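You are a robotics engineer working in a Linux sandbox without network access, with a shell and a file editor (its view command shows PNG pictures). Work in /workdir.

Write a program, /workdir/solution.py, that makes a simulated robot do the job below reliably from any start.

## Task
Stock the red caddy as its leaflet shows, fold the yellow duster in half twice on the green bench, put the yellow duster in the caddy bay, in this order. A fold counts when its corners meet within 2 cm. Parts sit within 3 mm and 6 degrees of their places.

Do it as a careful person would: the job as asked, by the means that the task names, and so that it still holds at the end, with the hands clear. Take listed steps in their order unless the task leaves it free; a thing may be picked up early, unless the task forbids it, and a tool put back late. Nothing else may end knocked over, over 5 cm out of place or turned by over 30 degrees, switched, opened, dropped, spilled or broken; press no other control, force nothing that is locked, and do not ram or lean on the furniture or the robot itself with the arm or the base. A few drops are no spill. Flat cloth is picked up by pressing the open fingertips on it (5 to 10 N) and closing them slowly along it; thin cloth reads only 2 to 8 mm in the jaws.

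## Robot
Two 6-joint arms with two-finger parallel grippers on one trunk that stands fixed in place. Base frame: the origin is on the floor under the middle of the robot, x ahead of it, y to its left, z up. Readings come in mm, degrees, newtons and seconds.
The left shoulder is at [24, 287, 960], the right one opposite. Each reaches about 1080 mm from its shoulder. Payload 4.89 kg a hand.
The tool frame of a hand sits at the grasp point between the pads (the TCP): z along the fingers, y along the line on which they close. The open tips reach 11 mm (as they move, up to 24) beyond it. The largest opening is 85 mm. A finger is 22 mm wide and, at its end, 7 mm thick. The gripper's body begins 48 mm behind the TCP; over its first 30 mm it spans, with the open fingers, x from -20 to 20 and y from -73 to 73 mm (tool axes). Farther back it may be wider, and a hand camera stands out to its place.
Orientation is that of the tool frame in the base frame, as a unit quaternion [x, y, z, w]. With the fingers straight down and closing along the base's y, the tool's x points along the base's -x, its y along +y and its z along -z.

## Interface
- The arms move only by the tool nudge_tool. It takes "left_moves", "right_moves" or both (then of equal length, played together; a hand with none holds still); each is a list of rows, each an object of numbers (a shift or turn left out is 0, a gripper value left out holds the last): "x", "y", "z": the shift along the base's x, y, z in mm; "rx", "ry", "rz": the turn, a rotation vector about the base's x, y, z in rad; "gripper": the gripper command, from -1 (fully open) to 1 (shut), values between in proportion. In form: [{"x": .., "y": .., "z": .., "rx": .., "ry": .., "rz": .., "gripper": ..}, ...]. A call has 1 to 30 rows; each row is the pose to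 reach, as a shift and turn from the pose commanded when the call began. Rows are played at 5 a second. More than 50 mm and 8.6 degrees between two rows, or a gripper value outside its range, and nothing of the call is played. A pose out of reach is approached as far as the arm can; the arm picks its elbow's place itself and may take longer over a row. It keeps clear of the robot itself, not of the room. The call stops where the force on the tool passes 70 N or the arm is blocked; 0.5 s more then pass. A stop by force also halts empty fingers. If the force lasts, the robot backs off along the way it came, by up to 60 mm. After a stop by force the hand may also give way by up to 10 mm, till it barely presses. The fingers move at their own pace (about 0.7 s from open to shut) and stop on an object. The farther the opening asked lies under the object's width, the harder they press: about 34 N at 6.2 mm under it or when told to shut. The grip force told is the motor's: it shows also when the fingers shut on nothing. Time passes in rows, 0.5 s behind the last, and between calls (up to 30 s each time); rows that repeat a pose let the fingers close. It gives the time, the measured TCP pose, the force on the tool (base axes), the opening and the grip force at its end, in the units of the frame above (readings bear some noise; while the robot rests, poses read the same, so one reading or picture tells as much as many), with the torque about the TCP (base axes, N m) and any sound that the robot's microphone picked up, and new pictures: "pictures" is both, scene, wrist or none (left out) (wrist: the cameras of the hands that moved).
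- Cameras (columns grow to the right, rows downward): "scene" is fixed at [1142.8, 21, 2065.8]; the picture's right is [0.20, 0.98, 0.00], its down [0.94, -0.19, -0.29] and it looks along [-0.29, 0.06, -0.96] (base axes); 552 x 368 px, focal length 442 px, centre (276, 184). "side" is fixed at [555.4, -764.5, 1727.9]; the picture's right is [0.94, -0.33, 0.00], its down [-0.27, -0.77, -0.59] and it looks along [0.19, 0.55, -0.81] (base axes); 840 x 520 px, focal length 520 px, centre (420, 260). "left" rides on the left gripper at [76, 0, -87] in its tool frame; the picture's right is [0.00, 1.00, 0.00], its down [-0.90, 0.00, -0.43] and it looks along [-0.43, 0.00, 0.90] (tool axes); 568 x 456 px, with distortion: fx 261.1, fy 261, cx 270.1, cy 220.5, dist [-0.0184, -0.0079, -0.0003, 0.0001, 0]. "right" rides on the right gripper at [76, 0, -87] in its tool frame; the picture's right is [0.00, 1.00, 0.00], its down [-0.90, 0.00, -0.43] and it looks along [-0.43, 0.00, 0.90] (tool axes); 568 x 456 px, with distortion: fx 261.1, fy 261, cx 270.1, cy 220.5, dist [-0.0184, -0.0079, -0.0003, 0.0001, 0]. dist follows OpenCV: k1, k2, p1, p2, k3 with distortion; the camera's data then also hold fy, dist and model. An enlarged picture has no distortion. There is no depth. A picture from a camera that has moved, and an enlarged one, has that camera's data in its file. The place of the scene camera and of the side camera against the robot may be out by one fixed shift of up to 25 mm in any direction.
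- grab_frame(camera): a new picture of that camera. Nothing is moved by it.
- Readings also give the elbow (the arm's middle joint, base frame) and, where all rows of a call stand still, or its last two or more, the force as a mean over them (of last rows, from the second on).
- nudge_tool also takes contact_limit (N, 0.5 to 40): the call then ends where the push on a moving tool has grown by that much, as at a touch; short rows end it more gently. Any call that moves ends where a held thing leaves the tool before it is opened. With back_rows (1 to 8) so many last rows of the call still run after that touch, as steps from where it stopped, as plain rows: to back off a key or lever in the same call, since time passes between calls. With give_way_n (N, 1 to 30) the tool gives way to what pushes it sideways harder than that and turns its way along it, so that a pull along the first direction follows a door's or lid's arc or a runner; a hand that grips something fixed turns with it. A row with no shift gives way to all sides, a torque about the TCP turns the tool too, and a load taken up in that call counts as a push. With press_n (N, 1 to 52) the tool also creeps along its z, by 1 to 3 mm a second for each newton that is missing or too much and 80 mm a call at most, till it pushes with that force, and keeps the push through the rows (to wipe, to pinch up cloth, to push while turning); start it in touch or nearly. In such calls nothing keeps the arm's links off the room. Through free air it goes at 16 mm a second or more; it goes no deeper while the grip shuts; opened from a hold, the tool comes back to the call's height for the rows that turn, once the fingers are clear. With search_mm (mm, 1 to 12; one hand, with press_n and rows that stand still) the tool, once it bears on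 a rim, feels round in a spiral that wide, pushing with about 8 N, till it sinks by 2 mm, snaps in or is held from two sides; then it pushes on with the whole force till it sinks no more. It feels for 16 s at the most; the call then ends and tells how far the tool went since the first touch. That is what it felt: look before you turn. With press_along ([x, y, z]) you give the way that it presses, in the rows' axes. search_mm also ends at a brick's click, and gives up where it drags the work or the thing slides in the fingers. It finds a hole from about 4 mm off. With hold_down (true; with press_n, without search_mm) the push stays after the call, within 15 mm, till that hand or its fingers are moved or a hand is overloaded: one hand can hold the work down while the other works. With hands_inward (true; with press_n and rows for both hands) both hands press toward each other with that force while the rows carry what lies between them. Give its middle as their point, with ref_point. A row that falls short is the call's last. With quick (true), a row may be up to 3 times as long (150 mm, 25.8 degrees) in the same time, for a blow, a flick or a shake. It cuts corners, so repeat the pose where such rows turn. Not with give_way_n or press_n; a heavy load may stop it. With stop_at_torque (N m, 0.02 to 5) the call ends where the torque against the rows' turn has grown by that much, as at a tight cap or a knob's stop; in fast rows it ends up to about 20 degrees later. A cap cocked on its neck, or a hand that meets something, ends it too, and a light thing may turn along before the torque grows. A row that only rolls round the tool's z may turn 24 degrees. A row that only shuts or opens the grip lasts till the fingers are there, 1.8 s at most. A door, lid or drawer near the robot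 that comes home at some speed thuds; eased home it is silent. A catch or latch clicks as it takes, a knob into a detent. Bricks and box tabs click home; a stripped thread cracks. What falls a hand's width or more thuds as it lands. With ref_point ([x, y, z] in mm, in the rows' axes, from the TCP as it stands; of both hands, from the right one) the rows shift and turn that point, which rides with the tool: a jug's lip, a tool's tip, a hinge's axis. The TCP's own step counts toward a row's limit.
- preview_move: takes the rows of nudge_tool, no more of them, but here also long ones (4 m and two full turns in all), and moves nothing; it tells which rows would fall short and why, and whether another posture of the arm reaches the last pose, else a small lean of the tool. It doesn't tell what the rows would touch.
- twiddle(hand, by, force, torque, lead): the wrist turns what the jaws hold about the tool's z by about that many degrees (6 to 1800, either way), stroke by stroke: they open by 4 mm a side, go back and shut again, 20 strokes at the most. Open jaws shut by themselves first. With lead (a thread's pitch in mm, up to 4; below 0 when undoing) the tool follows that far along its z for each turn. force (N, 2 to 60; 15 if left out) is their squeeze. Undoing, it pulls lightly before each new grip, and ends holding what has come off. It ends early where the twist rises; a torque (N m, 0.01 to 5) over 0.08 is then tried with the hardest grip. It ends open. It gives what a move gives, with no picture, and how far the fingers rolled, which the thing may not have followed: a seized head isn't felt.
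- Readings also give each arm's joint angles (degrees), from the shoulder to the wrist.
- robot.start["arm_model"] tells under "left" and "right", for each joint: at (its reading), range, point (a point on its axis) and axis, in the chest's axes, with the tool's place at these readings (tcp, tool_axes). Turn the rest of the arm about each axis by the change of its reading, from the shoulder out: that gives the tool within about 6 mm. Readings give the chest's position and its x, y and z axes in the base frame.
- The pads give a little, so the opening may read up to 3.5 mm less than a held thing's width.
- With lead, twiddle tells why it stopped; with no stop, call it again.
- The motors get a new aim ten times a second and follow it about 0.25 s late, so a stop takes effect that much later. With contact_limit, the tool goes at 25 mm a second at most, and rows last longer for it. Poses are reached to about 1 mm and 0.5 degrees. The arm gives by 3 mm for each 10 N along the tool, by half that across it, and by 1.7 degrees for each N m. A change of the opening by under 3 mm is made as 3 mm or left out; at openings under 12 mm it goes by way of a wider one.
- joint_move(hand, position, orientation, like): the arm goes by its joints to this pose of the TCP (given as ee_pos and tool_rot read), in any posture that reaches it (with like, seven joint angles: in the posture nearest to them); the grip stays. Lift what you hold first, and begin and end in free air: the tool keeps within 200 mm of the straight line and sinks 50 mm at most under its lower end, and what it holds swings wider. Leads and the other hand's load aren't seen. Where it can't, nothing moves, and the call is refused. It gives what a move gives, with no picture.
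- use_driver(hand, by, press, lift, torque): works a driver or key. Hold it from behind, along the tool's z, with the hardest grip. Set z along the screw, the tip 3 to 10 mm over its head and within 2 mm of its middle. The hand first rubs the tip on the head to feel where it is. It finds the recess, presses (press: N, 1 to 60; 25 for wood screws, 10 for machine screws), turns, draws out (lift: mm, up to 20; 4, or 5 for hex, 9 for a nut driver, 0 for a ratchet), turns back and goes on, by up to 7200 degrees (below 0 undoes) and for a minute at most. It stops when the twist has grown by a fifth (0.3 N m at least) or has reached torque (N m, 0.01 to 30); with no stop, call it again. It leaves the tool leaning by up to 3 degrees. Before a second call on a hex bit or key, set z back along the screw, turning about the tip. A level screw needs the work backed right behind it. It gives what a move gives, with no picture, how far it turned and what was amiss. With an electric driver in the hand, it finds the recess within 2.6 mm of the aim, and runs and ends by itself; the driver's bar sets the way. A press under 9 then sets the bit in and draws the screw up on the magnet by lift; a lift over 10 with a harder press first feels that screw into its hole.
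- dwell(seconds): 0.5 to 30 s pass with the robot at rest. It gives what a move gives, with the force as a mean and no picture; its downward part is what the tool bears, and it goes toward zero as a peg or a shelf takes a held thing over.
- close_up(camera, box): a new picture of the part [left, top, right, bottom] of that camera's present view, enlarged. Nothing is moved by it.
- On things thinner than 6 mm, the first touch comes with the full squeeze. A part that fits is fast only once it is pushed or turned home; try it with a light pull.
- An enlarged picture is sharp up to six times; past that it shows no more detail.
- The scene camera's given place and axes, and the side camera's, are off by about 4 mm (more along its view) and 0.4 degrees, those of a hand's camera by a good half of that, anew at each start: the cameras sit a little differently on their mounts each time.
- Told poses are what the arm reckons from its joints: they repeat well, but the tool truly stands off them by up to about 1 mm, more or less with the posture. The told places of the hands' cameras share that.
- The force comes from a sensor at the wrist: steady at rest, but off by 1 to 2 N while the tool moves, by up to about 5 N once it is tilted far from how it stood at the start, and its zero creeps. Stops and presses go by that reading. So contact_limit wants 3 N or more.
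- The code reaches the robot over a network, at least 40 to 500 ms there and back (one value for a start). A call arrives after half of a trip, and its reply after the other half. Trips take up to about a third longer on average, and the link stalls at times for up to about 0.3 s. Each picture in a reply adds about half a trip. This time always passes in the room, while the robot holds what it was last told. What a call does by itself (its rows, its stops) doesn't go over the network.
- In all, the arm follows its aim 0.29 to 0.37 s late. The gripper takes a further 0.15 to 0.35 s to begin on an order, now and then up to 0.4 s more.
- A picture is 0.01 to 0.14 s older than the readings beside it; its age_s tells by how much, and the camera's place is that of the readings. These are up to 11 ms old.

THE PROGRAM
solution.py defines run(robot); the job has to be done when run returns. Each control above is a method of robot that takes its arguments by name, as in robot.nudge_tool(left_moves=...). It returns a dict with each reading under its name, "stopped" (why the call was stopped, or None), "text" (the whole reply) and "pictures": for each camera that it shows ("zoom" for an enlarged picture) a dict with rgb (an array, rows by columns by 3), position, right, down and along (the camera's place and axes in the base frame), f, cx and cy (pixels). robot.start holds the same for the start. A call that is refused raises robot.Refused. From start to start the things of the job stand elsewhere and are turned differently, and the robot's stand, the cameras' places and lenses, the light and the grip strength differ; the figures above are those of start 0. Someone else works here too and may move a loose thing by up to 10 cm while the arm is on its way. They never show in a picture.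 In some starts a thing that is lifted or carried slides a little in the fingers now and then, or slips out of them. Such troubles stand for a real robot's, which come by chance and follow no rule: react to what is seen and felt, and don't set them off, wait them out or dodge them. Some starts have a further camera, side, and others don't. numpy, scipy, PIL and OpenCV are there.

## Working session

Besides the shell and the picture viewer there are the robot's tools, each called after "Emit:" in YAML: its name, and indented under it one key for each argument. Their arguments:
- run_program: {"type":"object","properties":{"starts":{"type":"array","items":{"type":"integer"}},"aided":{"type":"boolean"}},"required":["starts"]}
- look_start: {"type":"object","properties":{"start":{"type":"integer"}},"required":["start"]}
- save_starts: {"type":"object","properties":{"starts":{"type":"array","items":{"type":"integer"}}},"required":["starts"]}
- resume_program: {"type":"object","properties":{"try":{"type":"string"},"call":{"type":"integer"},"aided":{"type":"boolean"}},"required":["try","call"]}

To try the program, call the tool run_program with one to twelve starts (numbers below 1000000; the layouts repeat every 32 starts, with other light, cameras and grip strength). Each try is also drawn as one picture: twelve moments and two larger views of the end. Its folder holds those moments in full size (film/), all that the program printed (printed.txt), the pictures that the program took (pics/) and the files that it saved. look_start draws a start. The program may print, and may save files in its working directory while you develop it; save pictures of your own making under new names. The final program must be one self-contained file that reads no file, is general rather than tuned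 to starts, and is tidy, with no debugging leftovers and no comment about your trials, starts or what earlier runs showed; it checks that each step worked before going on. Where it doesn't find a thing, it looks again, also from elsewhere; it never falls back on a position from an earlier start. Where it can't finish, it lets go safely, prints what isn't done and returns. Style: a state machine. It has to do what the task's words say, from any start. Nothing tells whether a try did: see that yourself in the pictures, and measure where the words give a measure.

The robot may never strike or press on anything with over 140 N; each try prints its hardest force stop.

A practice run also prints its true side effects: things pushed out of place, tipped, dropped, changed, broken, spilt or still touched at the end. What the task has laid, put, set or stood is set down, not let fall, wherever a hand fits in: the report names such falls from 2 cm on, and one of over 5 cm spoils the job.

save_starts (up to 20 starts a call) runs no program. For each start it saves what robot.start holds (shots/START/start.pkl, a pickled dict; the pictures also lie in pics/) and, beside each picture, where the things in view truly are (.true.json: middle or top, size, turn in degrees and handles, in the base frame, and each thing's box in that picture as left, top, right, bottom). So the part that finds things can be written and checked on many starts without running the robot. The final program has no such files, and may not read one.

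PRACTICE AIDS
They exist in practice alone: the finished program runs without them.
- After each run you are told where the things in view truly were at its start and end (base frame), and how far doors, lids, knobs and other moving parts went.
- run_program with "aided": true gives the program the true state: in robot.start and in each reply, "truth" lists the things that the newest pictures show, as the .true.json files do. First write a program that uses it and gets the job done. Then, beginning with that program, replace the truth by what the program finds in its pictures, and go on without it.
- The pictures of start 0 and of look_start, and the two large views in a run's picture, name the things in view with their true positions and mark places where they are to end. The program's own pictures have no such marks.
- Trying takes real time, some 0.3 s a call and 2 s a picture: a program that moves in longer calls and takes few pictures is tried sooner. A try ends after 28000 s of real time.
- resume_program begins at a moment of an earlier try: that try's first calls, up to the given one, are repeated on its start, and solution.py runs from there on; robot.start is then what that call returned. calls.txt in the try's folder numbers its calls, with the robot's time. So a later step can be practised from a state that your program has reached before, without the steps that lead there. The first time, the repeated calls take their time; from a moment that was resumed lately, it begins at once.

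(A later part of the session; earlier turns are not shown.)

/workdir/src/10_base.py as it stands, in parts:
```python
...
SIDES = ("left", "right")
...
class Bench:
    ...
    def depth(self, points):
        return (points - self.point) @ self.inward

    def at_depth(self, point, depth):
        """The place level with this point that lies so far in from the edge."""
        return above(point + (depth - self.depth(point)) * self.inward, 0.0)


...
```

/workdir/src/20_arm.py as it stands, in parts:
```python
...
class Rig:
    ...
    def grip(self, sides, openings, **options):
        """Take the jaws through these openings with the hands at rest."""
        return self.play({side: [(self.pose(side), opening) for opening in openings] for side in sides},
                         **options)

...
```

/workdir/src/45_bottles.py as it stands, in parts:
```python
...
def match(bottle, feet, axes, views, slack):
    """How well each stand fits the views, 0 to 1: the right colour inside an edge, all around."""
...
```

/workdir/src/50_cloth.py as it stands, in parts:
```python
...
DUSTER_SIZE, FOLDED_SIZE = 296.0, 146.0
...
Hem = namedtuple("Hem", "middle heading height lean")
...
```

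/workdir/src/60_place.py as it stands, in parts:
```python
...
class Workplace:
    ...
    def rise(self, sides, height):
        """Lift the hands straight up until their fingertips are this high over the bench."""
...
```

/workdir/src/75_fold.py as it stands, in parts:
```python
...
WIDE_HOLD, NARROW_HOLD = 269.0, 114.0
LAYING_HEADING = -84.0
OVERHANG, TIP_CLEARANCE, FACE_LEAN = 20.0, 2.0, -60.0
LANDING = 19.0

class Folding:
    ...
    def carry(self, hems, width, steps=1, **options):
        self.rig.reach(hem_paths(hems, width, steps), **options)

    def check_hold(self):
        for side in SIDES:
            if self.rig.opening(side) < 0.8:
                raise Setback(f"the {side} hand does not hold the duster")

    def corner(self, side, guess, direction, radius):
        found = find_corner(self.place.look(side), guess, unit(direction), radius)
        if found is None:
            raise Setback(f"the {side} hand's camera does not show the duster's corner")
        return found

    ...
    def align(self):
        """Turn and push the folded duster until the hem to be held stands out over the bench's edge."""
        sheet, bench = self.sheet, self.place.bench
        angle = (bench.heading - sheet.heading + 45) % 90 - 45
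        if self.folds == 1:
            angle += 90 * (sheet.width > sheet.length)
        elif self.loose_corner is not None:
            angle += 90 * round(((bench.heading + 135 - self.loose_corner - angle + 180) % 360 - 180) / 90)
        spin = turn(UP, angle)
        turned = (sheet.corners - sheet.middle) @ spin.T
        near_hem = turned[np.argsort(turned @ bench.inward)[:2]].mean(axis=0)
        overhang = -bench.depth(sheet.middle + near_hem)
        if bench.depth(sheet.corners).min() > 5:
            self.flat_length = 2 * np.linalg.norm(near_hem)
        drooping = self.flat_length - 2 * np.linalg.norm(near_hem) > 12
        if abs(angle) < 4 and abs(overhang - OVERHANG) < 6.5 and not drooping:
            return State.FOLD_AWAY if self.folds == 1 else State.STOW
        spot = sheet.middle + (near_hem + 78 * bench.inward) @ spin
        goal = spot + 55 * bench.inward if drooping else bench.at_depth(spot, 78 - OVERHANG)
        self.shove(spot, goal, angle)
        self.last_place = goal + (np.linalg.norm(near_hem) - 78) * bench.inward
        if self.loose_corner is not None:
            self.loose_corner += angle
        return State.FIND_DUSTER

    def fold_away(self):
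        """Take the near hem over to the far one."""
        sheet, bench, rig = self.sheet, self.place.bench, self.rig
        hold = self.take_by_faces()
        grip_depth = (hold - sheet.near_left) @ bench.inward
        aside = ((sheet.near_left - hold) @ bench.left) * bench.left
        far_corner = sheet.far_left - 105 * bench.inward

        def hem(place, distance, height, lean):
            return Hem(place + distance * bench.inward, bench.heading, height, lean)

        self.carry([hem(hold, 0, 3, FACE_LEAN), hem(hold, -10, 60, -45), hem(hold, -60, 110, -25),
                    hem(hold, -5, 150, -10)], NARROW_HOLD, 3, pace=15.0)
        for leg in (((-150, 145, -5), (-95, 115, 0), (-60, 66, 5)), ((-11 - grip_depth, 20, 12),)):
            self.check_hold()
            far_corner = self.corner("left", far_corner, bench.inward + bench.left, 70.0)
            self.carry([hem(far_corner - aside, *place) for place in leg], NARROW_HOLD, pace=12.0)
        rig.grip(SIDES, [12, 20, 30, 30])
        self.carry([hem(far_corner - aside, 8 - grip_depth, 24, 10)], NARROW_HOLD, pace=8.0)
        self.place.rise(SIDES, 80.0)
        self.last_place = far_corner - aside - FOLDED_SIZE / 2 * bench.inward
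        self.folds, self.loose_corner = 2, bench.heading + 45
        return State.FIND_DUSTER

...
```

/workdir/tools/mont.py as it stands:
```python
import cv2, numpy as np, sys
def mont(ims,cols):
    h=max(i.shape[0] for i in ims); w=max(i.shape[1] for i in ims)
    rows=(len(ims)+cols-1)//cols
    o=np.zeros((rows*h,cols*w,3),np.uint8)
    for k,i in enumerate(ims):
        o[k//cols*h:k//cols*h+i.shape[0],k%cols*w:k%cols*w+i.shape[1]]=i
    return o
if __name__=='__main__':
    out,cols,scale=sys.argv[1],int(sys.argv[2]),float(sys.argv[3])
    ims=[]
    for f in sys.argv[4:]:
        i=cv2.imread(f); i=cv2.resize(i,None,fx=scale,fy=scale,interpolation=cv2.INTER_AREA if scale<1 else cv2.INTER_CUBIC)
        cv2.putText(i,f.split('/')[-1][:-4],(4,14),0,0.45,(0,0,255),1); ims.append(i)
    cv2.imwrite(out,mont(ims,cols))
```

```bash
cd /workdir && ls; ls runs 2>/dev/null | tail -15; cat tools/n.sh tools/sum.py tools/res.py tools/last.sh
```

```text
exp
mk
pics
runs
shots
solution.py
src
start0
tools
032_start19
032_start2
033_start2
034_start0
034_start1
034_start10
034_start11
034_start12
034_start13
034_start16
034_start3
034_start4
034_start5
034_start8
034_start9
#!/bin/bash
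# n.sh run pattern [width]
cd /workdir; for d in $(ls -d runs/$1* | sort -t t -k3 -n -V); do echo "== $d"; grep -E "$2" $d/notes.txt | cut -c1-${3:-220}; done
"""sum.py run : one compact block for each start"""
import sys,glob,re
for d in sorted(glob.glob('/workdir/runs/%s*'%sys.argv[1]),key=lambda d:int(d.split('start')[-1])):
    try: L=open(d+'/notes.txt').read().split('\n')
    except: continue
    o=[]; prev=''
    for l in L:
        m=re.match(r' *(\d+) +\d+s \d+ (\w+) ?(.*)',l)
        if not m:
            if '!!' in l: o.append('!!'+l.strip()[10:70].replace('stopped in row','r').replace('; the commanded',''))
            elif 'search_mm' in l: o.append('search['+l.split('): ')[-1][:22]+']')
            continue
        st,x=m.group(2),m.group(3)
        if st in('FIND_DUSTER','INSPECT_BAY') and '||' in x:
            g=x.split('top')[-1].split('|')
            if prev=='FOLD_SIDEWAYS': o.append('F1<%s>'%g[1].strip())
            elif prev=='FOLD_AWAY': o.append('F2<%s>'%max(map(int,(g[1]+g[2]).split())))
            elif st=='INSPECT_BAY': o.append('END<%s>'%max(map(int,(g[1]+g[2]).split())))
        elif st=='ALIGN': o.append('a')
        elif st in('SEARCH_NEARBY','SEARCH_BENCH'): o.append('%s(%s)'%(st[7:11],re.sub(r'\s+',' ',x)[:48]))
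        elif st=='HOVER' and 'left' in x: o.append('LEFT '+x[:5])
        prev=st
    print(d.split('/')[-1],' '.join(o))
"""res.py run_start:STATE[:n] ... -> writes exp/resume.py, prints the calls to resume at"""
import sys
out='\nRESUME={\n'
for a in sys.argv[1:]:
    run,name,*n=a.split(':'); d='/workdir/runs/'+run
    rows=[l.rstrip('\n').split('\t') for l in open(d+'/states.txt')]; r=[r for r in rows if r[0]==name][int(n[0]) if n else 0]
    calls=[l.split() for l in open(d+'/calls.txt')]; c=min(calls,key=lambda c:abs(float(c[1])-float(r[1])))
    print(run,'call',c[0],c[1],r[1]); out+='(%s,%r):(%r,%s),\n'%(r[1],run,name,r[2])
open('/workdir/exp/resume.py','w').write(out+'}\n')
#!/bin/bash
# last.sh cols scale pattern : the last picture matching pattern of each start of the newest run number
rm -f /tmp/a.png; cd /workdir; n=$(ls runs | tail -1 | cut -c1-3); f=""
for d in runs/${n}_*; do for p in "${@:3}"; do f="$f $(ls $d/pics/*$p.png | tail -1)"; done; done
python3 tools/mont.py /tmp/a.png $1 $2 $f; echo $f
```

```bash
cd /workdir && tools/n.sh 034 "FIND_DUSTER|INSPECT_BAY|FOLD_AWAY" 200 | sed 's/FIND_DUSTER/FD/' | head -120
```

```text
sort: options '-nV' are incompatible
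```

```bash
cd /workdir && cat > tools/n.sh <<'E'
#!/bin/bash
# n.sh run pattern [width]
cd /workdir; for d in $(ls -d runs/$1* | sort -V); do echo "== $d"; grep -E "$2" $d/notes.txt | cut -c1-${3:-220}; done
E
for s in 0 9 16 11; do echo == $s; grep -E "FIND_DUSTER|INSPECT_BAY|FOLD_AWAY|corner|ALIGN|STOW" runs/034_start$s/notes.txt | sed 's/FIND_DUSTER/FD/' | cut -c1-200; done
```

```text
== 0
 337   8s 38 FD 653,291 730,47 1014,114 928,393 hd 17.0 292 x 275 fill 1.02 || 649,293,1 727,46,1 1013,112,1 927,395,1 top 30 | 296 294 | 259 296 407 402
    corner [650.8 293. ] guess [652.6 291.5] err [ 1.8 -0. ] 649,293,1 727,46,1 1013,112,1 927,395,1 top 30 | 296 294 | 259 296 407 402 [42.0, 42.0]
    corner [728.3  47.5] guess [729.8  46.7] err [1.3 1.5] 649,293,1 727,46,1 1013,112,1 927,395,1 top 30 | 296 294 | 259 296 407 402 [42.0, 42.0]
    corner [911.4 230.7] guess [911.2 241.5] err [ 1.4 -2.3] 929,91,122 636,60,120 615,200,2 910,233,1 top 134 | 188 184 | 295 297 353 345 [2.3, 2.9]
    corner [617.2 199.3] guess [616.8 210.5] err [ 2.2 -0.7] 929,91,122 636,60,120 615,200,2 910,233,1 top 134 | 188 184 | 295 297 353 345 [2.3, 2.9]
    corner [910.9 232. ] guess [911.4 230.7] err [ 0.9 -1. ] 919,179,52 625,148,52 615,200,2 910,233,1 top 65 | 75 73 | 296 297 309 302 [2.3, 2.9]
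    corner [617.  200.6] guess [617.2 199.3] err [2.  0.6] 919,179,52 625,148,52 615,200,2 910,233,1 top 65 | 75 73 | 296 297 309 302 [2.3, 2.9]
 393   6s 45 FD 619,200 628,61 932,96 914,229 hd 5.9 301 x 136 fill 1.06 || 910,230,7 620,197,9 615,201,2 910,233,1 top 19 | 7 9 | 292 297 296 292
 407  17s 45 ALIGN 
 411   3s 46 FD 580,205 574,68 882,74 878,208 hd 0.5 303 x 136 fill 1.07 || 874,209,7 582,205,7 578,209,1 874,212,1 top 18 | 7 8 | 292 296 296 292
 411   0s 46 ALIGN 
    corner [765.5 209.1] guess [772.9 208.2] err [ 3.5 -2.9] 762,211,4 588,214,163 587,209,166 762,212,1 top 167 | 3 6 | 236 241 238 238 [2.9, 2.3]
    corner [763.3 212.7] guess [765.5 209.1] err [0.3 0.7] 763,211,4 708,218,81 707,213,84 763,212,1 top 85 | 3 6 | 95 100 98 97 [2.9, 2.3]
 448  76s 48 FOLD_AWAY 
 456   5s 49 FD 623,222 620,72 769,75 764,222 hd 0.4 145 x 149 fill 1.06 || 764,221,1 759,222,9 759,218,10 764,212,1 top 22 | 9 4 | 9 12 11 14
 468  21s 49 ALIGN 
 472   5s 50 FD 582,212 579,72 732,65 730,215 hd -0.6 151 x 145 fill 1.05 || 583,214,-1 581,209,10 584,209,11 591,214,1 top 21 | 8 3 | 12 13 13 14
 472   0s 50 ALIGN 
 511 121s 50 STOW 
 519   9s 51 INSPECT_BAY 582,212 579,72 732,65 730,215 hd -0.6 151 x 145 fill 1.05 || 758,-122,6 757,-126,11 759,-128,13 762,-124,5 top 23 | 5 3 | 6 9 9 8
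== 9
 253   9s 31 FD 705,340 714,83 1006,70 998,365 hd 1.5 292 x 276 fill 1.02 || 704,341,1 713,82,1 1007,69,1 998,365,1 top 30 | 295 294 | 259 296 407 402
    corner [704.5 340.3] guess [705.3 339.5] err [ 0.5 -0.7] 704,341,1 713,82,1 1007,69,1 998,365,1 top 30 | 295 294 | 259 296 407 402 [42.1, 42.5]
    corner [714.5  83.2] guess [714.3  83. ] err [1.5 1.2] 704,341,1 713,82,1 1007,69,1 998,365,1 top 30 | 295 294 | 259 296 407 402 [42.1, 42.5]
    corner [908.4 233.5] guess [910.2 241.5] err [ 0.4 -1.5] 927,91,121 635,59,121 614,197,2 908,235,1 top 134 | 188 183 | 294 296 351 346 [2.7, 2.3]
    corner [615.2 197.1] guess [615.8 210.5] err [ 1.2 -0.9] 927,91,122 635,59,121 614,198,2 908,235,1 top 134 | 189 184 | 294 296 352 346 [2.7, 2.3]
    corner [909.1 234.1] guess [908.4 233.5] err [ 1.1 -0.9] 916,182,52 625,146,53 614,198,2 908,235,1 top 66 | 74 74 | 293 296 307 301 [2.7, 2.3]
    corner [615.  198.4] guess [615.2 197.1] err [1.  0.4] 916,182,52 624,146,53 614,198,2 908,235,1 top 66 | 74 74 | 294 296 307 302 [2.7, 2.3]
 305   6s 38 FD 616,196 627,59 930,99 910,232 hd 6.9 301 x 136 fill 1.06 || 909,233,5 619,195,8 614,198,2 908,235,1 top 19 | 5 8 | 292 296 297 292
 317  17s 38 ALIGN 
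 321   3s 39 FD 580,204 573,68 882,74 876,209 hd 0.7 303 x 135 fill 1.06 || 875,210,5 584,204,7 579,208,1 874,212,1 top 18 | 5 9 | 291 295 296 290
 321   0s 39 ALIGN 
    corner [761.2 219.4] guess [771.  209.2] err [-0.8 -0.6] 762,220,1 587,214,162 586,208,164 764,214,1 top 166 | 6 6 | 238 241 240 239 [2.3, 2.3]
    corner [767.4 219.6] guess [761.2 219.4] err [-0.6  0.6] 768,219,1 703,229,79 702,223,81 769,213,1 top 82 | 6 6 | 102 105 104 103 [2.3, 2.3]
 354  81s 41 FOLD_AWAY 
 362   5s 42 FD 629,232 621,80 769,78 768,231 hd -0.9 144 x 153 fill 1.07 || 773,220,1 767,230,7 764,227,8 772,212,1 top 21 | 8 4 | 13 18 13 20
 374  21s 42 ALIGN 
 379   3s 43 FD 582,222 581,85 733,76 741,219 hd -2.2 156 x 140 fill 1.08 || 592,227,0 582,221,7 585,218,8 600,226,1 top 20 | 8 4 | 14 18 14 20
 379   0s 43 ALIGN 
 422 125s 43 STOW 
 429   5s 44 INSPECT_BAY 582,222 581,85 733,76 741,219 hd -2.2 156 x 140 fill 1.08 || 767,-73,5 756,-79,9 756,-83,11 846,-224,6 top 30 | 170 4 | 13 167 16 171
== 16
 255  11s 33 FD 621,424 697,178 981,242 897,523 hd 16.5 292 x 276 fill 1.02 || 618,421,1 694,174,1 981,238,1 896,522,1 top 30 | 296 294 | 258 296 407 402
    corner [618.8 423.5] guess [620.5 424. ] err [0.8 2.5] 618,421,1 694,174,1 981,238,1 896,522,1 top 30 | 296 294 | 258 296 407 402 [42.4, 42.4]
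    corner [696.5 175.3] guess [696.5 177.7] err [2.5 1.3] 618,421,1 694,174,1 981,238,1 896,522,1 top 30 | 296 294 | 258 296 407 402 [42.4, 42.4]
    corner [910.4 230.5] guess [910.2 241.5] err [ 0.4 -0.5] 926,90,122 635,60,120 615,199,2 910,231,1 top 134 | 186 183 | 293 297 351 345 [2.4, 2.4]
    corner [616.6 199. ] guess [615.8 210.5] err [1.6 0. ] 926,90,122 635,60,120 615,199,2 910,231,1 top 134 | 186 183 | 293 297 351 345 [2.4, 2.4]
    corner [909.9 231.7] guess [910.4 230.5] err [-0.1  0.7] 916,180,52 625,148,52 615,199,2 910,231,1 top 66 | 72 72 | 293 297 306 301 [2.4, 2.4]
    corner [615.9 199.7] guess [616.6 199. ] err [0.9 0.7] 916,180,52 625,148,52 615,199,2 910,231,1 top 66 | 72 72 | 293 297 306 301 [2.4, 2.4]
 309   5s 40 FD 617,201 627,63 930,97 915,229 hd 5.8 302 x 136 fill 1.06 || 910,228,5 620,196,8 615,200,2 910,231,1 top 19 | 5 9 | 292 297 296 292
 321  12s 40 ALIGN 
 324   3s 41 FD 578,207 574,71 881,75 878,210 hd 0.4 304 x 136 fill 1.07 || 873,209,4 581,204,7 577,208,1 873,212,1 top 18 | 4 8 | 292 296 296 292
 324   0s 41 ALIGN 
    corner [758.3 219.3] guess [773.  210.1] err [-0.7  0.3] 759,219,1 587,213,164 586,209,166 760,213,1 top 168 | 6 5 | 237 240 239 238 [2.9, 2.9]
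    corner [761.9 220.1] guess [758.3 219.3] err [-0.1  2.1] 762,218,1 700,225,81 700,220,83 764,212,1 top 84 | 6 5 | 101 104 103 103 [2.9, 2.9]
 356  58s 43 FOLD_AWAY 
 364   4s 44 FD 624,231 615,81 762,75 765,228 hd -2.0 144 x 152 fill 1.06 || 767,220,1 761,226,9 759,222,9 767,211,1 top 21 | 9 4 | 12 16 11 18
 376  20s 44 ALIGN 
 380   3s 45 FD 582,221 582,84 734,77 738,223 hd -0.9 154 x 142 fill 1.07 || 587,224,0 581,218,8 585,216,9 596,225,1 top 18 | 9 5 | 12 16 12 18
 380   0s 45 ALIGN 
 417  79s 45 STOW 
 425   5s 46 INSPECT_BAY 582,221 582,84 734,77 738,223 hd -0.9 154 x 142 fill 1.07 || 767,-25,5 760,-31,11 762,-33,12 808,-129,5 top 27 | 112 3 | 11 107 12 109
== 11
 265   8s 31 FD 628,345 697,98 984,155 908,436 hd 15.0 293 x 274 fill 1.02 || 627,345,1 696,95,1 985,151,1 908,437,1 top 30 | 296 294 | 259 296 407 402
    corner [627.7 346.4] guess [628.3 344.7] err [0.7 1.4] 627,345,1 696,95,1 985,151,1 908,437,1 top 30 | 296 294 | 259 296 407 402 [42.4, 42.4]
    corner [697.3  96.3] guess [697.3  98. ] err [1.3 1.3] 627,345,1 696,95,1 985,151,1 908,437,1 top 30 | 296 294 | 259 296 407 402 [42.4, 42.4]
    corner [904.7 232.7] guess [908.2 241.5] err [-0.3 -0.3] 923,91,121 634,60,120 610,197,2 905,233,1 top 134 | 187 182 | 291 297 351 343 [2.9, 2.3]
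    corner [610.8 196.8] guess [613.8 210.5] err [ 0.8 -0.2] 923,91,121 634,60,120 610,197,2 905,233,1 top 134 | 187 182 | 291 297 351 343 [2.9, 2.3]
    corner [904.9 233. ] guess [904.7 232.7] err [ 0.9 -0. ] 911,182,52 621,146,52 610,197,2 904,233,1 top 65 | 72 72 | 292 296 305 300 [2.9, 2.3]
    corner [610.6 197. ] guess [610.8 196.8] err [0.6 0. ] 910,182,52 621,146,52 610,197,2 904,233,1 top 65 | 72 72 | 291 296 305 300 [2.9, 2.3]
 320   6s 38 FD 611,199 623,58 926,98 904,233 hd 7.0 300 x 139 fill 1.05 || 903,230,5 613,192,7 610,199,2 904,233,1 top 18 | 5 9 | 292 296 295 294
 332  16s 38 ALIGN 
 335   3s 39 FD 579,209 572,66 879,72 874,208 hd 0.2 301 x 139 fill 1.05 || 872,205,4 580,201,6 578,208,1 874,208,1 top 17 | 5 9 | 292 296 294 294
 335   0s 39 ALIGN 
    corner [758.8 215.7] guess [769.1 207.8] err [-0.2 -0.3] 759,216,1 585,211,162 584,209,162 763,210,1 top 166 | 7 2 | 237 241 238 240 [2.3, 2.3]
    corner [760.1 217.9] guess [758.8 215.7] err [-0.9  1.9] 761,216,1 701,218,79 700,216,80 765,209,1 top 82 | 8 2 | 98 103 100 101 [2.3, 2.3]
 374  86s 41 FOLD_AWAY 
 381   7s 42 FD 620,222 618,70 765,72 764,222 hd 0.1 146 x 151 fill 1.04 || 763,219,1 762,219,8 752,220,10 766,210,1 top 21 | 9 10 | 7 19 14 12
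 394  23s 42 ALIGN 
 398   4s 43 FD 579,216 578,74 728,69 729,216 hd -0.7 150 x 145 fill 1.06 || 580,215,0 579,215,8 578,204,10 589,218,1 top 21 | 10 11 | 8 20 15 13
 398   0s 43 ALIGN 
 438  84s 43 STOW 
 446   7s 44 INSPECT_BAY 579,216 578,74 728,69 729,216 hd -0.7 150 x 145 fill 1.06 || 758,-75,5 759,-76,12 755,-88,15 764,-73,5 top 25 | 6 13 | 7 20 17 9
```

```bash
cd /workdir && cat > tools/cl.py <<'E'
"""cl.py run : corner offsets relative to c3 at each stage"""
import sys,glob,re
import numpy as np
for d in sorted(glob.glob('/workdir/runs/%s*'%sys.argv[1]),key=lambda d:int(d.split('start')[-1])):
    try: L=open(d+'/notes.txt').read().split('\n')
    except: continue
    o=[]; prev=''; pre=None
    for l in L:
        m=re.match(r' *(\d+) +\d+s \d+ (\w+) ?(.*)',l)
        if not m:
            if '!!' in l: o.append('!!'+l.strip()[10:50])
            continue
        st,x=m.group(2),m.group(3)
        if st in('FIND_DUSTER','INSPECT_BAY') and '||' in x and 'top' in x:
            c=np.array([[int(v) for v in p.split(',')] for p in x.split('||')[1].split('top')[0].split()])
            f=lambda v:'%d,%d'%tuple(v[:2])
            mx=round(max(np.linalg.norm(a-b) for a in c for b in c))
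            if prev=='FOLD_SIDEWAYS': o.append('F1 %s %s'%(f(c[0]-c[3]),f(c[1]-c[2])))
            elif prev=='FOLD_AWAY': o.append('| F2 %s %s %s <%d>'%(f(c[0]-c[3]),f(c[1]-c[3]),f(c[2]-c[3]),mx))
            elif st=='INSPECT_BAY': o.append('| c3 %s | END %s %s %s <%d>'%(last,f(c[0]-c[3]),f(c[1]-c[3]),f(c[2]-c[3]),mx))
            last='%d'%((c[3][0]-597+25)%50-25)
        elif st=='ALIGN': o.append('a')
        prev=st
    print('%3s'%d.split('start')[-1],' '.join(o))
E
python3 tools/cl.py 034
```

```text
  0 !! stopped in row 14 (right hand): the hel F1 0,-3 5,-4 a a | F2 0,9 -5,10 -5,6 <14> a a | c3 -6 | END -4,2 -5,-2 -3,-4 <9>
  1 !! stopped in row 19 (right hand): the hel F1 1,-4 6,-4 a a | F2 0,8 -7,11 -8,8 <15> a a | c3 -2 | END 0,3 -1,-1 1,-4 <9>
  3 F1 -1,-4 4,-4 a a | F2 -1,7 -2,11 -11,10 <17> a a | c3 -5 | END -5,1 -8,-1 -8,-11 <16>
  4 F1 -1,-4 4,-3 a a | F2 0,7 -5,12 -6,8 <16> a a | c3 -3 | END -6,2 -9,-2 -7,-5 <15>
  5 !! stopped in row 23 (right hand): the hel !!ow [ 823.9 -140.    -0.2] F1 0,-3 4,-5 a a | F2 0,8 -4,13 -6,10 <15> a a | c3 -4 | END -4,4 -5,1 -3,-3 <11>
  8 F1 0,-2 5,-5 a a | F2 1,9 -5,17 -8,14 <19> a a a | c3 -5 | END -6,1 -13,-5 -12,-8 <17>
  9 F1 1,-2 5,-3 a a | F2 1,8 -5,18 -8,15 <20> a a | c3 3 | END -79,151 -90,145 -90,141 <171>
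 10 F1 0,-3 4,-6 a a | F2 1,8 -4,13 -7,10 <16> a a | c3 -4 | END -6,1 -9,-4 -8,-7 <14>
 11 F1 -1,-3 3,-7 a a | F2 -3,9 -4,9 -14,10 <19> a a | c3 -8 | END -6,-2 -5,-3 -9,-15 <20>
 12 F1 0,-4 5,-5 a a | F2 0,5 -1,5 -2,3 <10> a a | c3 -10 | END 2,4 3,3 5,2 <10>
 13 F1 1,-3 6,-3 a a | F2 -1,7 -1,5 -3,2 <10> a a a | c3 -14 | END -9,-1 -9,0 -7,-4 <11>
 16 F1 0,-3 5,-4 a a | F2 0,9 -6,15 -8,11 <18> a a | c3 -1 | END -41,104 -48,98 -46,96 <112>
```

```bash
cd /workdir && ls -t exp | head -20; grep -l "def hook" exp/*.py | head; cat src/70_stock.py
```

```text
dbg.py
resume.py
a4.py
c10.py
c9.py
c8.py
c7.py
clib.py
c6.py
c5.py
c4.py
c3.py
c2.py
c1.py
a3.py
a2.py
a1.py
e5.py
lib.py
e4.py


# ---------------------------------------------------------------- the states that stock the caddy

# Views of the caddy and what stands around it: the target in its axes, distance, heading and tilt.
SURVEY_VIEWS = (((-58, -89, 0), 406, -80, 25), ((-82, 89, 0), 406, 100, 25),
                ((94, 34, 0), 274, 45, 25), ((-70, 0, 0), 330, 180, 25))
LEFT_HAND_VIEWS = (((40, -20, 0), 330, -80, 25), ((60, 60, 0), 300, -20, 25))
SEEN, SURE = 0.2, 0.3
MOST_GRASPS = 8


def offset_between(bottle, a, b):
    """How far either end of the bottle lies from one stand to the other."""
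    top = bottle_height(bottle) * (a.axis - b.axis)
    return max(np.linalg.norm(a.foot - b.foot), np.linalg.norm(a.foot - b.foot + top))


def carried_along(pose, old, new):
    """The pose that is to the new stand what this one is to the old."""
    spin = Rotation.from_rotvec(np.cross(old.axis, new.axis)).as_matrix()
    return Pose(new.foot + spin @ (pose.pos - old.foot), spin @ pose.rot)


class Stocking:
    """Takes the bottles to their holes, one after the other."""

    def __init__(self, place):
        self.place, self.rig = place, place.rig
        self.seated, self.grasps, self.searches = set(), Counter(), Counter()
        self.bottle = self.plan = self.held = self.last_place = None

    # ---- helpers

    def survey_views(self, side, layout):
        caddy = self.place.caddy
        return [self.place.look_from(side, caddy.to_base(target), distance, caddy.place[2] + heading, tilt)
                for target, distance, heading, tilt in layout]

    def views_around(self, target):
        side = "right" if target[1] < self.place.caddy.origin[1] + 300 else "left"
        outward = heading_of(target - SHOULDER[side])
        views = [self.place.look_from(side, above(target, 20.0), 280.0, outward + heading, 40)
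                 for heading in (-95, 0, 90)]
        self.follow_caddy(views, side)
        return views

    def free_places(self, bottle, centre, radius):
        """The places around the centre that are on the bench and not taken by another bottle."""
        places = around(centre, radius)
        places = places[(self.place.bench.depth(places) > 0)
                        & (self.place.caddy.to_local(places)[:, 0] < CADDY_FAR + 40)]
        for other, stand in self.place.stands.items():
            if other != bottle:
                places = places[np.linalg.norm((places - stand.foot)[:, :2], axis=1) > bottle_radius(other) + 5]
        return places

    def sight(self, bottle, views, centre, radius, fallen=False):
        """The bottle's stand around the centre as these views show it (or None), and its match."""
        places = self.free_places(bottle, centre, radius)
        if not len(places):
            return None, 0.0
        found = [find_standing(bottle, views, self.place.caddy, places)]
        if fallen:
            stand, score = find_fallen(bottle, views, self.place.caddy, places)
            found.append((stand, 0.9 * score * (not upright(stand))))
        stand, score = max(found, key=lambda pair: pair[1])
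        return (stand, score) if score > SEEN else (None, 0.0)

    def follow(self, bottle, view):
        """The bottle's stand in a close view: where it was last, or where it was moved to."""
        last = self.place.stands[bottle]
        stand, score = refine(bottle, last, [view], np.eye(3)[:2], [] if upright(last) else [UP])
        if score > SURE or not upright(last):
            return stand if score > SEEN else None
        return self.sight(bottle, [view], last.foot, 120.0)[0]

    def in_seat(self, bottle, views, least=SEEN):
        offset, score = seat_match(bottle, views, self.place.caddy)
        return score > least and offset < 5

    def follow_caddy(self, views, side):
        """Take note if these views show that the caddy was pushed or moved."""
        place = self.place
        starts = [place.caddy, search_caddy(views) or place.caddy]
        (near, _, near_share), (far, _, far_share) = (fit_caddy(views, start, place.mounts[side], 10.0, 0.05)
                                                      for start in starts)
        caddy, share = (far, far_share) if far_share > near_share + 0.1 else (near, near_share)
        if share > 0.45 and max(span(caddy.seat(bottle), place.caddy.seat(bottle)) for bottle in BOTTLES) > 2:
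            place.caddy = caddy
            place.stands.update({bottle: Stand(caddy.seat(bottle), UP) for bottle in self.seated})

    def holds(self):
        """Whether the jaws are still shut on the bottle's body."""
        width = 2 * radius_at(self.bottle, self.plan.grasp.height)
        return abs(self.rig.opening(self.plan.side) - width) < 4 and self.rig.squeezes(self.plan.side)

    def make_plan(self):
        bottle, stand = self.bottle, self.place.stands[self.bottle]
        room = self.place.room(without=bottle)
        spare = [goal for goal in spare_stands(room, bottle) if not upright(stand) or span(goal.foot, stand.foot) > 40]
        if upright(stand):
            goal_sets = [[Stand(self.place.caddy.seat(bottle), UP)], spare]
        else:
            goal_sets = [spare, spare_stands(room, bottle, lying=True)]
        plan = first_plan(room, bottle, stand, goal_sets)
        if plan is None:
            raise Setback(f"no hand can take the {bottle.name} where it is")
        return plan

    # ---- states

    def find_caddy(self):
        place = self.place
        caddy = search_caddy(place.overview())
        for y in (-150.0, -400.0, 100.0):
            if caddy is None:
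                place.go_alone("right", Pose(np.array([680.0, y, 1100.0]), tool_axes(toward(0), 25)))
                caddy = search_caddy([place.look("right")])
        if caddy is None:
            raise Setback("the caddy is not to be seen")
        place.caddy, place.bench = caddy, Bench(caddy.to_base([-300, 0, 0]), caddy.place[2])
        return State.SURVEY

    def survey(self):
        place = self.place
        views = self.survey_views("right", SURVEY_VIEWS)
        caddy, mount, share = fit_caddy(views, search_caddy(views) or place.caddy, np.zeros(6), 20.0, 2.5)
        bench = find_bench(views, caddy)
        if share < 0.7 or bench is None:
            raise Setback("the caddy and the bench's edge do not show clearly")
        place.caddy, place.bench, place.mounts["right"] = caddy, bench, mount
        for bottle in sorted(BOTTLES, key=lambda bottle: -bottle_radius(bottle)):
            stand, _ = self.sight(bottle, views, caddy.origin, 450.0)
            if stand:
                place.stands[bottle] = stand
        _, mount, share = fit_caddy(self.survey_views("left", LEFT_HAND_VIEWS), caddy, np.zeros(6), 0.5, 2.5)
        if share > 0.6:
            place.mounts["left"] = mount
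        return State.CHOOSE_BOTTLE

    def choose_bottle(self):
        waiting = [bottle for bottle in BOTTLES if bottle not in self.seated
                   and self.grasps[bottle] < MOST_GRASPS and self.searches[bottle] < MOST_GRASPS]
        if not waiting:
            return State.INSPECT_RACK
        self.bottle = waiting[0]
        return State.HOVER if self.bottle in self.place.stands else State.SEARCH_BENCH

    def hover(self):
        """Come over the bottle, until it is seen to rest where the plan has it."""
        place, bottle = self.place, self.bottle
        self.grasps[bottle] += 1
        for _ in range(5):
            stand = place.stands[bottle]
            self.last_place = middle_of(bottle, stand)
            self.plan = plan = self.make_plan()
            lift = bottle_points(bottle, stand)[:, 2].max() + 40 - plan.pick.pos[2]
            place.go_alone(plan.side, shifted(plan.pick, lift * UP), 2 * bottle_radius(bottle) + plan.grasp.slack)
            seen = self.follow(bottle, place.look(plan.side))
            if seen is None:
                return State.SEARCH_NEARBY
            place.stands[bottle] = seen
            if offset_between(bottle, seen, stand) < (4 if upright(stand) else 7):
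                self.plan = plan._replace(pick=carried_along(plan.pick, stand, seen))
                return State.GRASP
        raise Setback(f"the {bottle.name} does not stay in its place")

    def grasp(self):
        place, bottle, plan = self.place, self.bottle, self.plan
        stand, width = place.stands[bottle], 2 * bottle_radius(bottle)
        self.rig.reach({plan.side: [plan.pick]}, pace=20.0, contact_limit=6)
        seen = self.follow(bottle, place.look(plan.side))
        if seen is None or span(middle_of(bottle, seen), middle_of(bottle, stand)) > 7:
            raise Setback(f"the {bottle.name} is not between the fingers")
        seen = seen if upright(stand) else stand
        self.rig.settle(plan.side, carried_along(plan.pick, stand, seen))
        self.rig.grip([plan.side], [width + 8, width + 2, width - 3, 0, 0, 0])
        if not self.holds():
            raise Setback(f"the jaws did not shut on the {bottle.name}")
        hand = self.rig.pose(plan.side)
        self.held = Stand((seen.foot - hand.pos) @ hand.rot, seen.axis @ hand.rot)
        return State.CARRY

    def carry(self):
        plan = self.plan
        route = carry_route(self.place.room(without=self.bottle), plan.side, self.bottle, self.held,
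                            self.rig.pose(plan.side), plan.place)
        self.rig.reach({plan.side: route}, pace=25.0, rest=1)
        self.rig.settle(plan.side, route[-1])
        if not self.holds():
            raise Setback(f"the {self.bottle.name} has slipped")
        return State.LOWER

    def lower(self):
        """Let the bottle down until it touches; on the rim of its hole, feel for the way in."""
        plan, rig = self.plan, self.rig
        bottom = shifted(plan.place, -4 * UP)

        def is_down():
            return self.holds() and rig.pose(plan.side).pos[2] < plan.place.pos[2] + 12

        rig.move({plan.side: [bottom]}, pace=4.0, contact_limit=6)
        if self.holds() and not is_down():
            rig.grip([plan.side], [None] * 3, press_n=8, press_along=[0, 0, -1], search_mm=4)
        if not is_down():
            raise Setback(f"the {self.bottle.name} did not go down to its place")
        return State.RELEASE

    def release(self):
        place, bottle, plan = self.place, self.bottle, self.plan
        self.rig.grip([plan.side], [2 * bottle_radius(bottle) + RELEASE_SLACK] * 3)
        place.rise([plan.side], bottle_height(bottle) + 25)
        place.stands[bottle], self.last_place = plan.goal, middle_of(bottle, plan.goal)
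        if span(plan.goal.foot, place.caddy.seat(bottle)) > 1:
            return State.CHOOSE_BOTTLE
        views = [place.look(plan.side)]
        self.follow_caddy(views, plan.side)
        if not self.in_seat(bottle, views):
            return State.SEARCH_NEARBY
        self.seated.add(bottle)
        return State.CHOOSE_BOTTLE

    def let_go(self):
        """Set down on a clear spot what the jaws still hold, open them and draw the hand up."""
        place, bottle, side = self.place, self.bottle, self.plan.side
        hand = self.rig.pose(side)
        if self.rig.squeezes(side) and self.rig.opening(side) > 3:
            spots = [stand.foot for stand in spare_stands(place.room(without=bottle), bottle)]
            spot = min(spots, key=lambda spot: span(spot, hand.pos), default=hand.pos)
            lifted = shifted(hand, 20 * UP)
            over = Pose(above(spot, lifted.pos[2] - BENCH_Z), hand.rot)
            if not self.rig.move({side: [lifted, over]}, pace=15.0):
                drop = lowest_point(over, 0.0) - BENCH_Z - FLOOR_HEIGHT - 2
                self.rig.move({side: [shifted(over, -drop * UP)]}, pace=4.0, contact_limit=5)
        self.last_place = self.rig.pose(side).pos
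        self.rig.grip([side], [2 * bottle_radius(bottle) + 12] * 4)
        place.rise([side], SAFE_Z - BENCH_Z)
        return State.SEARCH_NEARBY

    def search_nearby(self):
        """Look from three sides at the place where the bottle was last."""
        place, bottle = self.place, self.bottle
        self.searches[bottle] += 1
        views = self.views_around(self.last_place)
        stand, score = self.sight(bottle, views, self.last_place, 150.0, fallen=True)
        if self.in_seat(bottle, views, max(SEEN, 0.9 * score)):
            place.stands[bottle] = Stand(place.caddy.seat(bottle), UP)
            self.seated.add(bottle)
            return State.CHOOSE_BOTTLE
        if stand is None:
            return State.SEARCH_BENCH
        wrong_way = label_sense(bottle, stand, views) < (-0.15 if stand.axis[2] > 0.5 else 0.0)
        place.stands[bottle] = turned_over(bottle, stand) if wrong_way else stand
        return State.CHOOSE_BOTTLE

    def search_bench(self):
        place, bottle = self.place, self.bottle
        self.searches[bottle] += 1
        place.stands.pop(bottle, None)
        views = self.survey_views("right", SURVEY_VIEWS)
        views.append(place.look_from("left", place.caddy.to_base([0, 380, 0]), 420.0, 100, 15))
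        stand, _ = self.sight(bottle, views, place.caddy.origin, 600.0, fallen=True)
        if stand is None:
            raise Setback(f"the {bottle.name} is not to be seen")
        self.last_place = middle_of(bottle, stand)
        return State.SEARCH_NEARBY

    def inspect_rack(self):
        views = self.survey_views("right", (((HOLE_ROW, 0, 40), 260, 0, 40),))
        self.follow_caddy(views, "right")
        for bottle in BOTTLES:
            seat = self.place.caddy.seat(bottle)
            if (bottle in self.seated and not self.in_seat(bottle, views)
                    and not self.in_seat(bottle, self.views_around(seat))):
                self.seated.remove(bottle)
                self.bottle, self.last_place = bottle, seat
                return State.SEARCH_NEARBY
        return State.FIND_DUSTER
```

```bash
cd /workdir && python3 - <<'E'
p='src/75_fold.py'; s=open(p).read()
s=s.replace("OVERHANG, TIP_CLEARANCE, FACE_LEAN = 20.0, 2.0, -60.0\nLANDING = 19.0","OVERHANG, TIP_CLEARANCE, FACE_LEAN = 22.0, 2.0, -60.0\nLANDING = 23.0")
s=s.replace("if abs(angle) < 4 and abs(overhang - OVERHANG) < 6.5 and not drooping:","if abs(angle) < 3 and abs(overhang - OVERHANG) < 4.5 and not drooping:")
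old=s[s.index("        grip_depth = (hold - sheet.near_left)"):s.index("        self.folds, self.loose_corner = 2")]
new='''        grip_depth = (hold - sheet.near_left) @ bench.inward
        far_hem = hold + sheet.far_left - sheet.near_left
        far_corner = sheet.far_left - 105 * bench.inward

        def hem(place, distance, height, lean):
            return Hem(place + distance * bench.inward, bench.heading, height, lean)

        self.carry([hem(hold, 0, 3, FACE_LEAN), hem(hold, -10, 60, -45), hem(hold, -60, 110, -25),
                    hem(hold, -5, 150, -10)], NARROW_HOLD, 3, pace=15.0)
        for leg in (((-150, 145, -5), (-95, 115, 0), (-60, 66, 5)), ((-7 - grip_depth, 20, 12),)):
            self.check_hold()
            far_corner = self.corner("left", far_corner, bench.inward + bench.left, 70.0)
            far_hem = bench.at_depth(far_hem, bench.depth(far_corner))
            self.carry([hem(far_hem, *place) for place in leg], NARROW_HOLD, pace=12.0)
        rig.grip(SIDES, [12, 20, 30, 30])
        self.carry([hem(far_hem, 12 - grip_depth, 24, 10)], NARROW_HOLD, pace=8.0)
        self.place.rise(SIDES, 80.0)
        self.last_place = far_hem - FOLDED_SIZE / 2 * bench.inward
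'''
s=s.replace(old,new)
open(p,'w').write(s)
E
./mk exp/dbg.py
```

```text
(no output)
```

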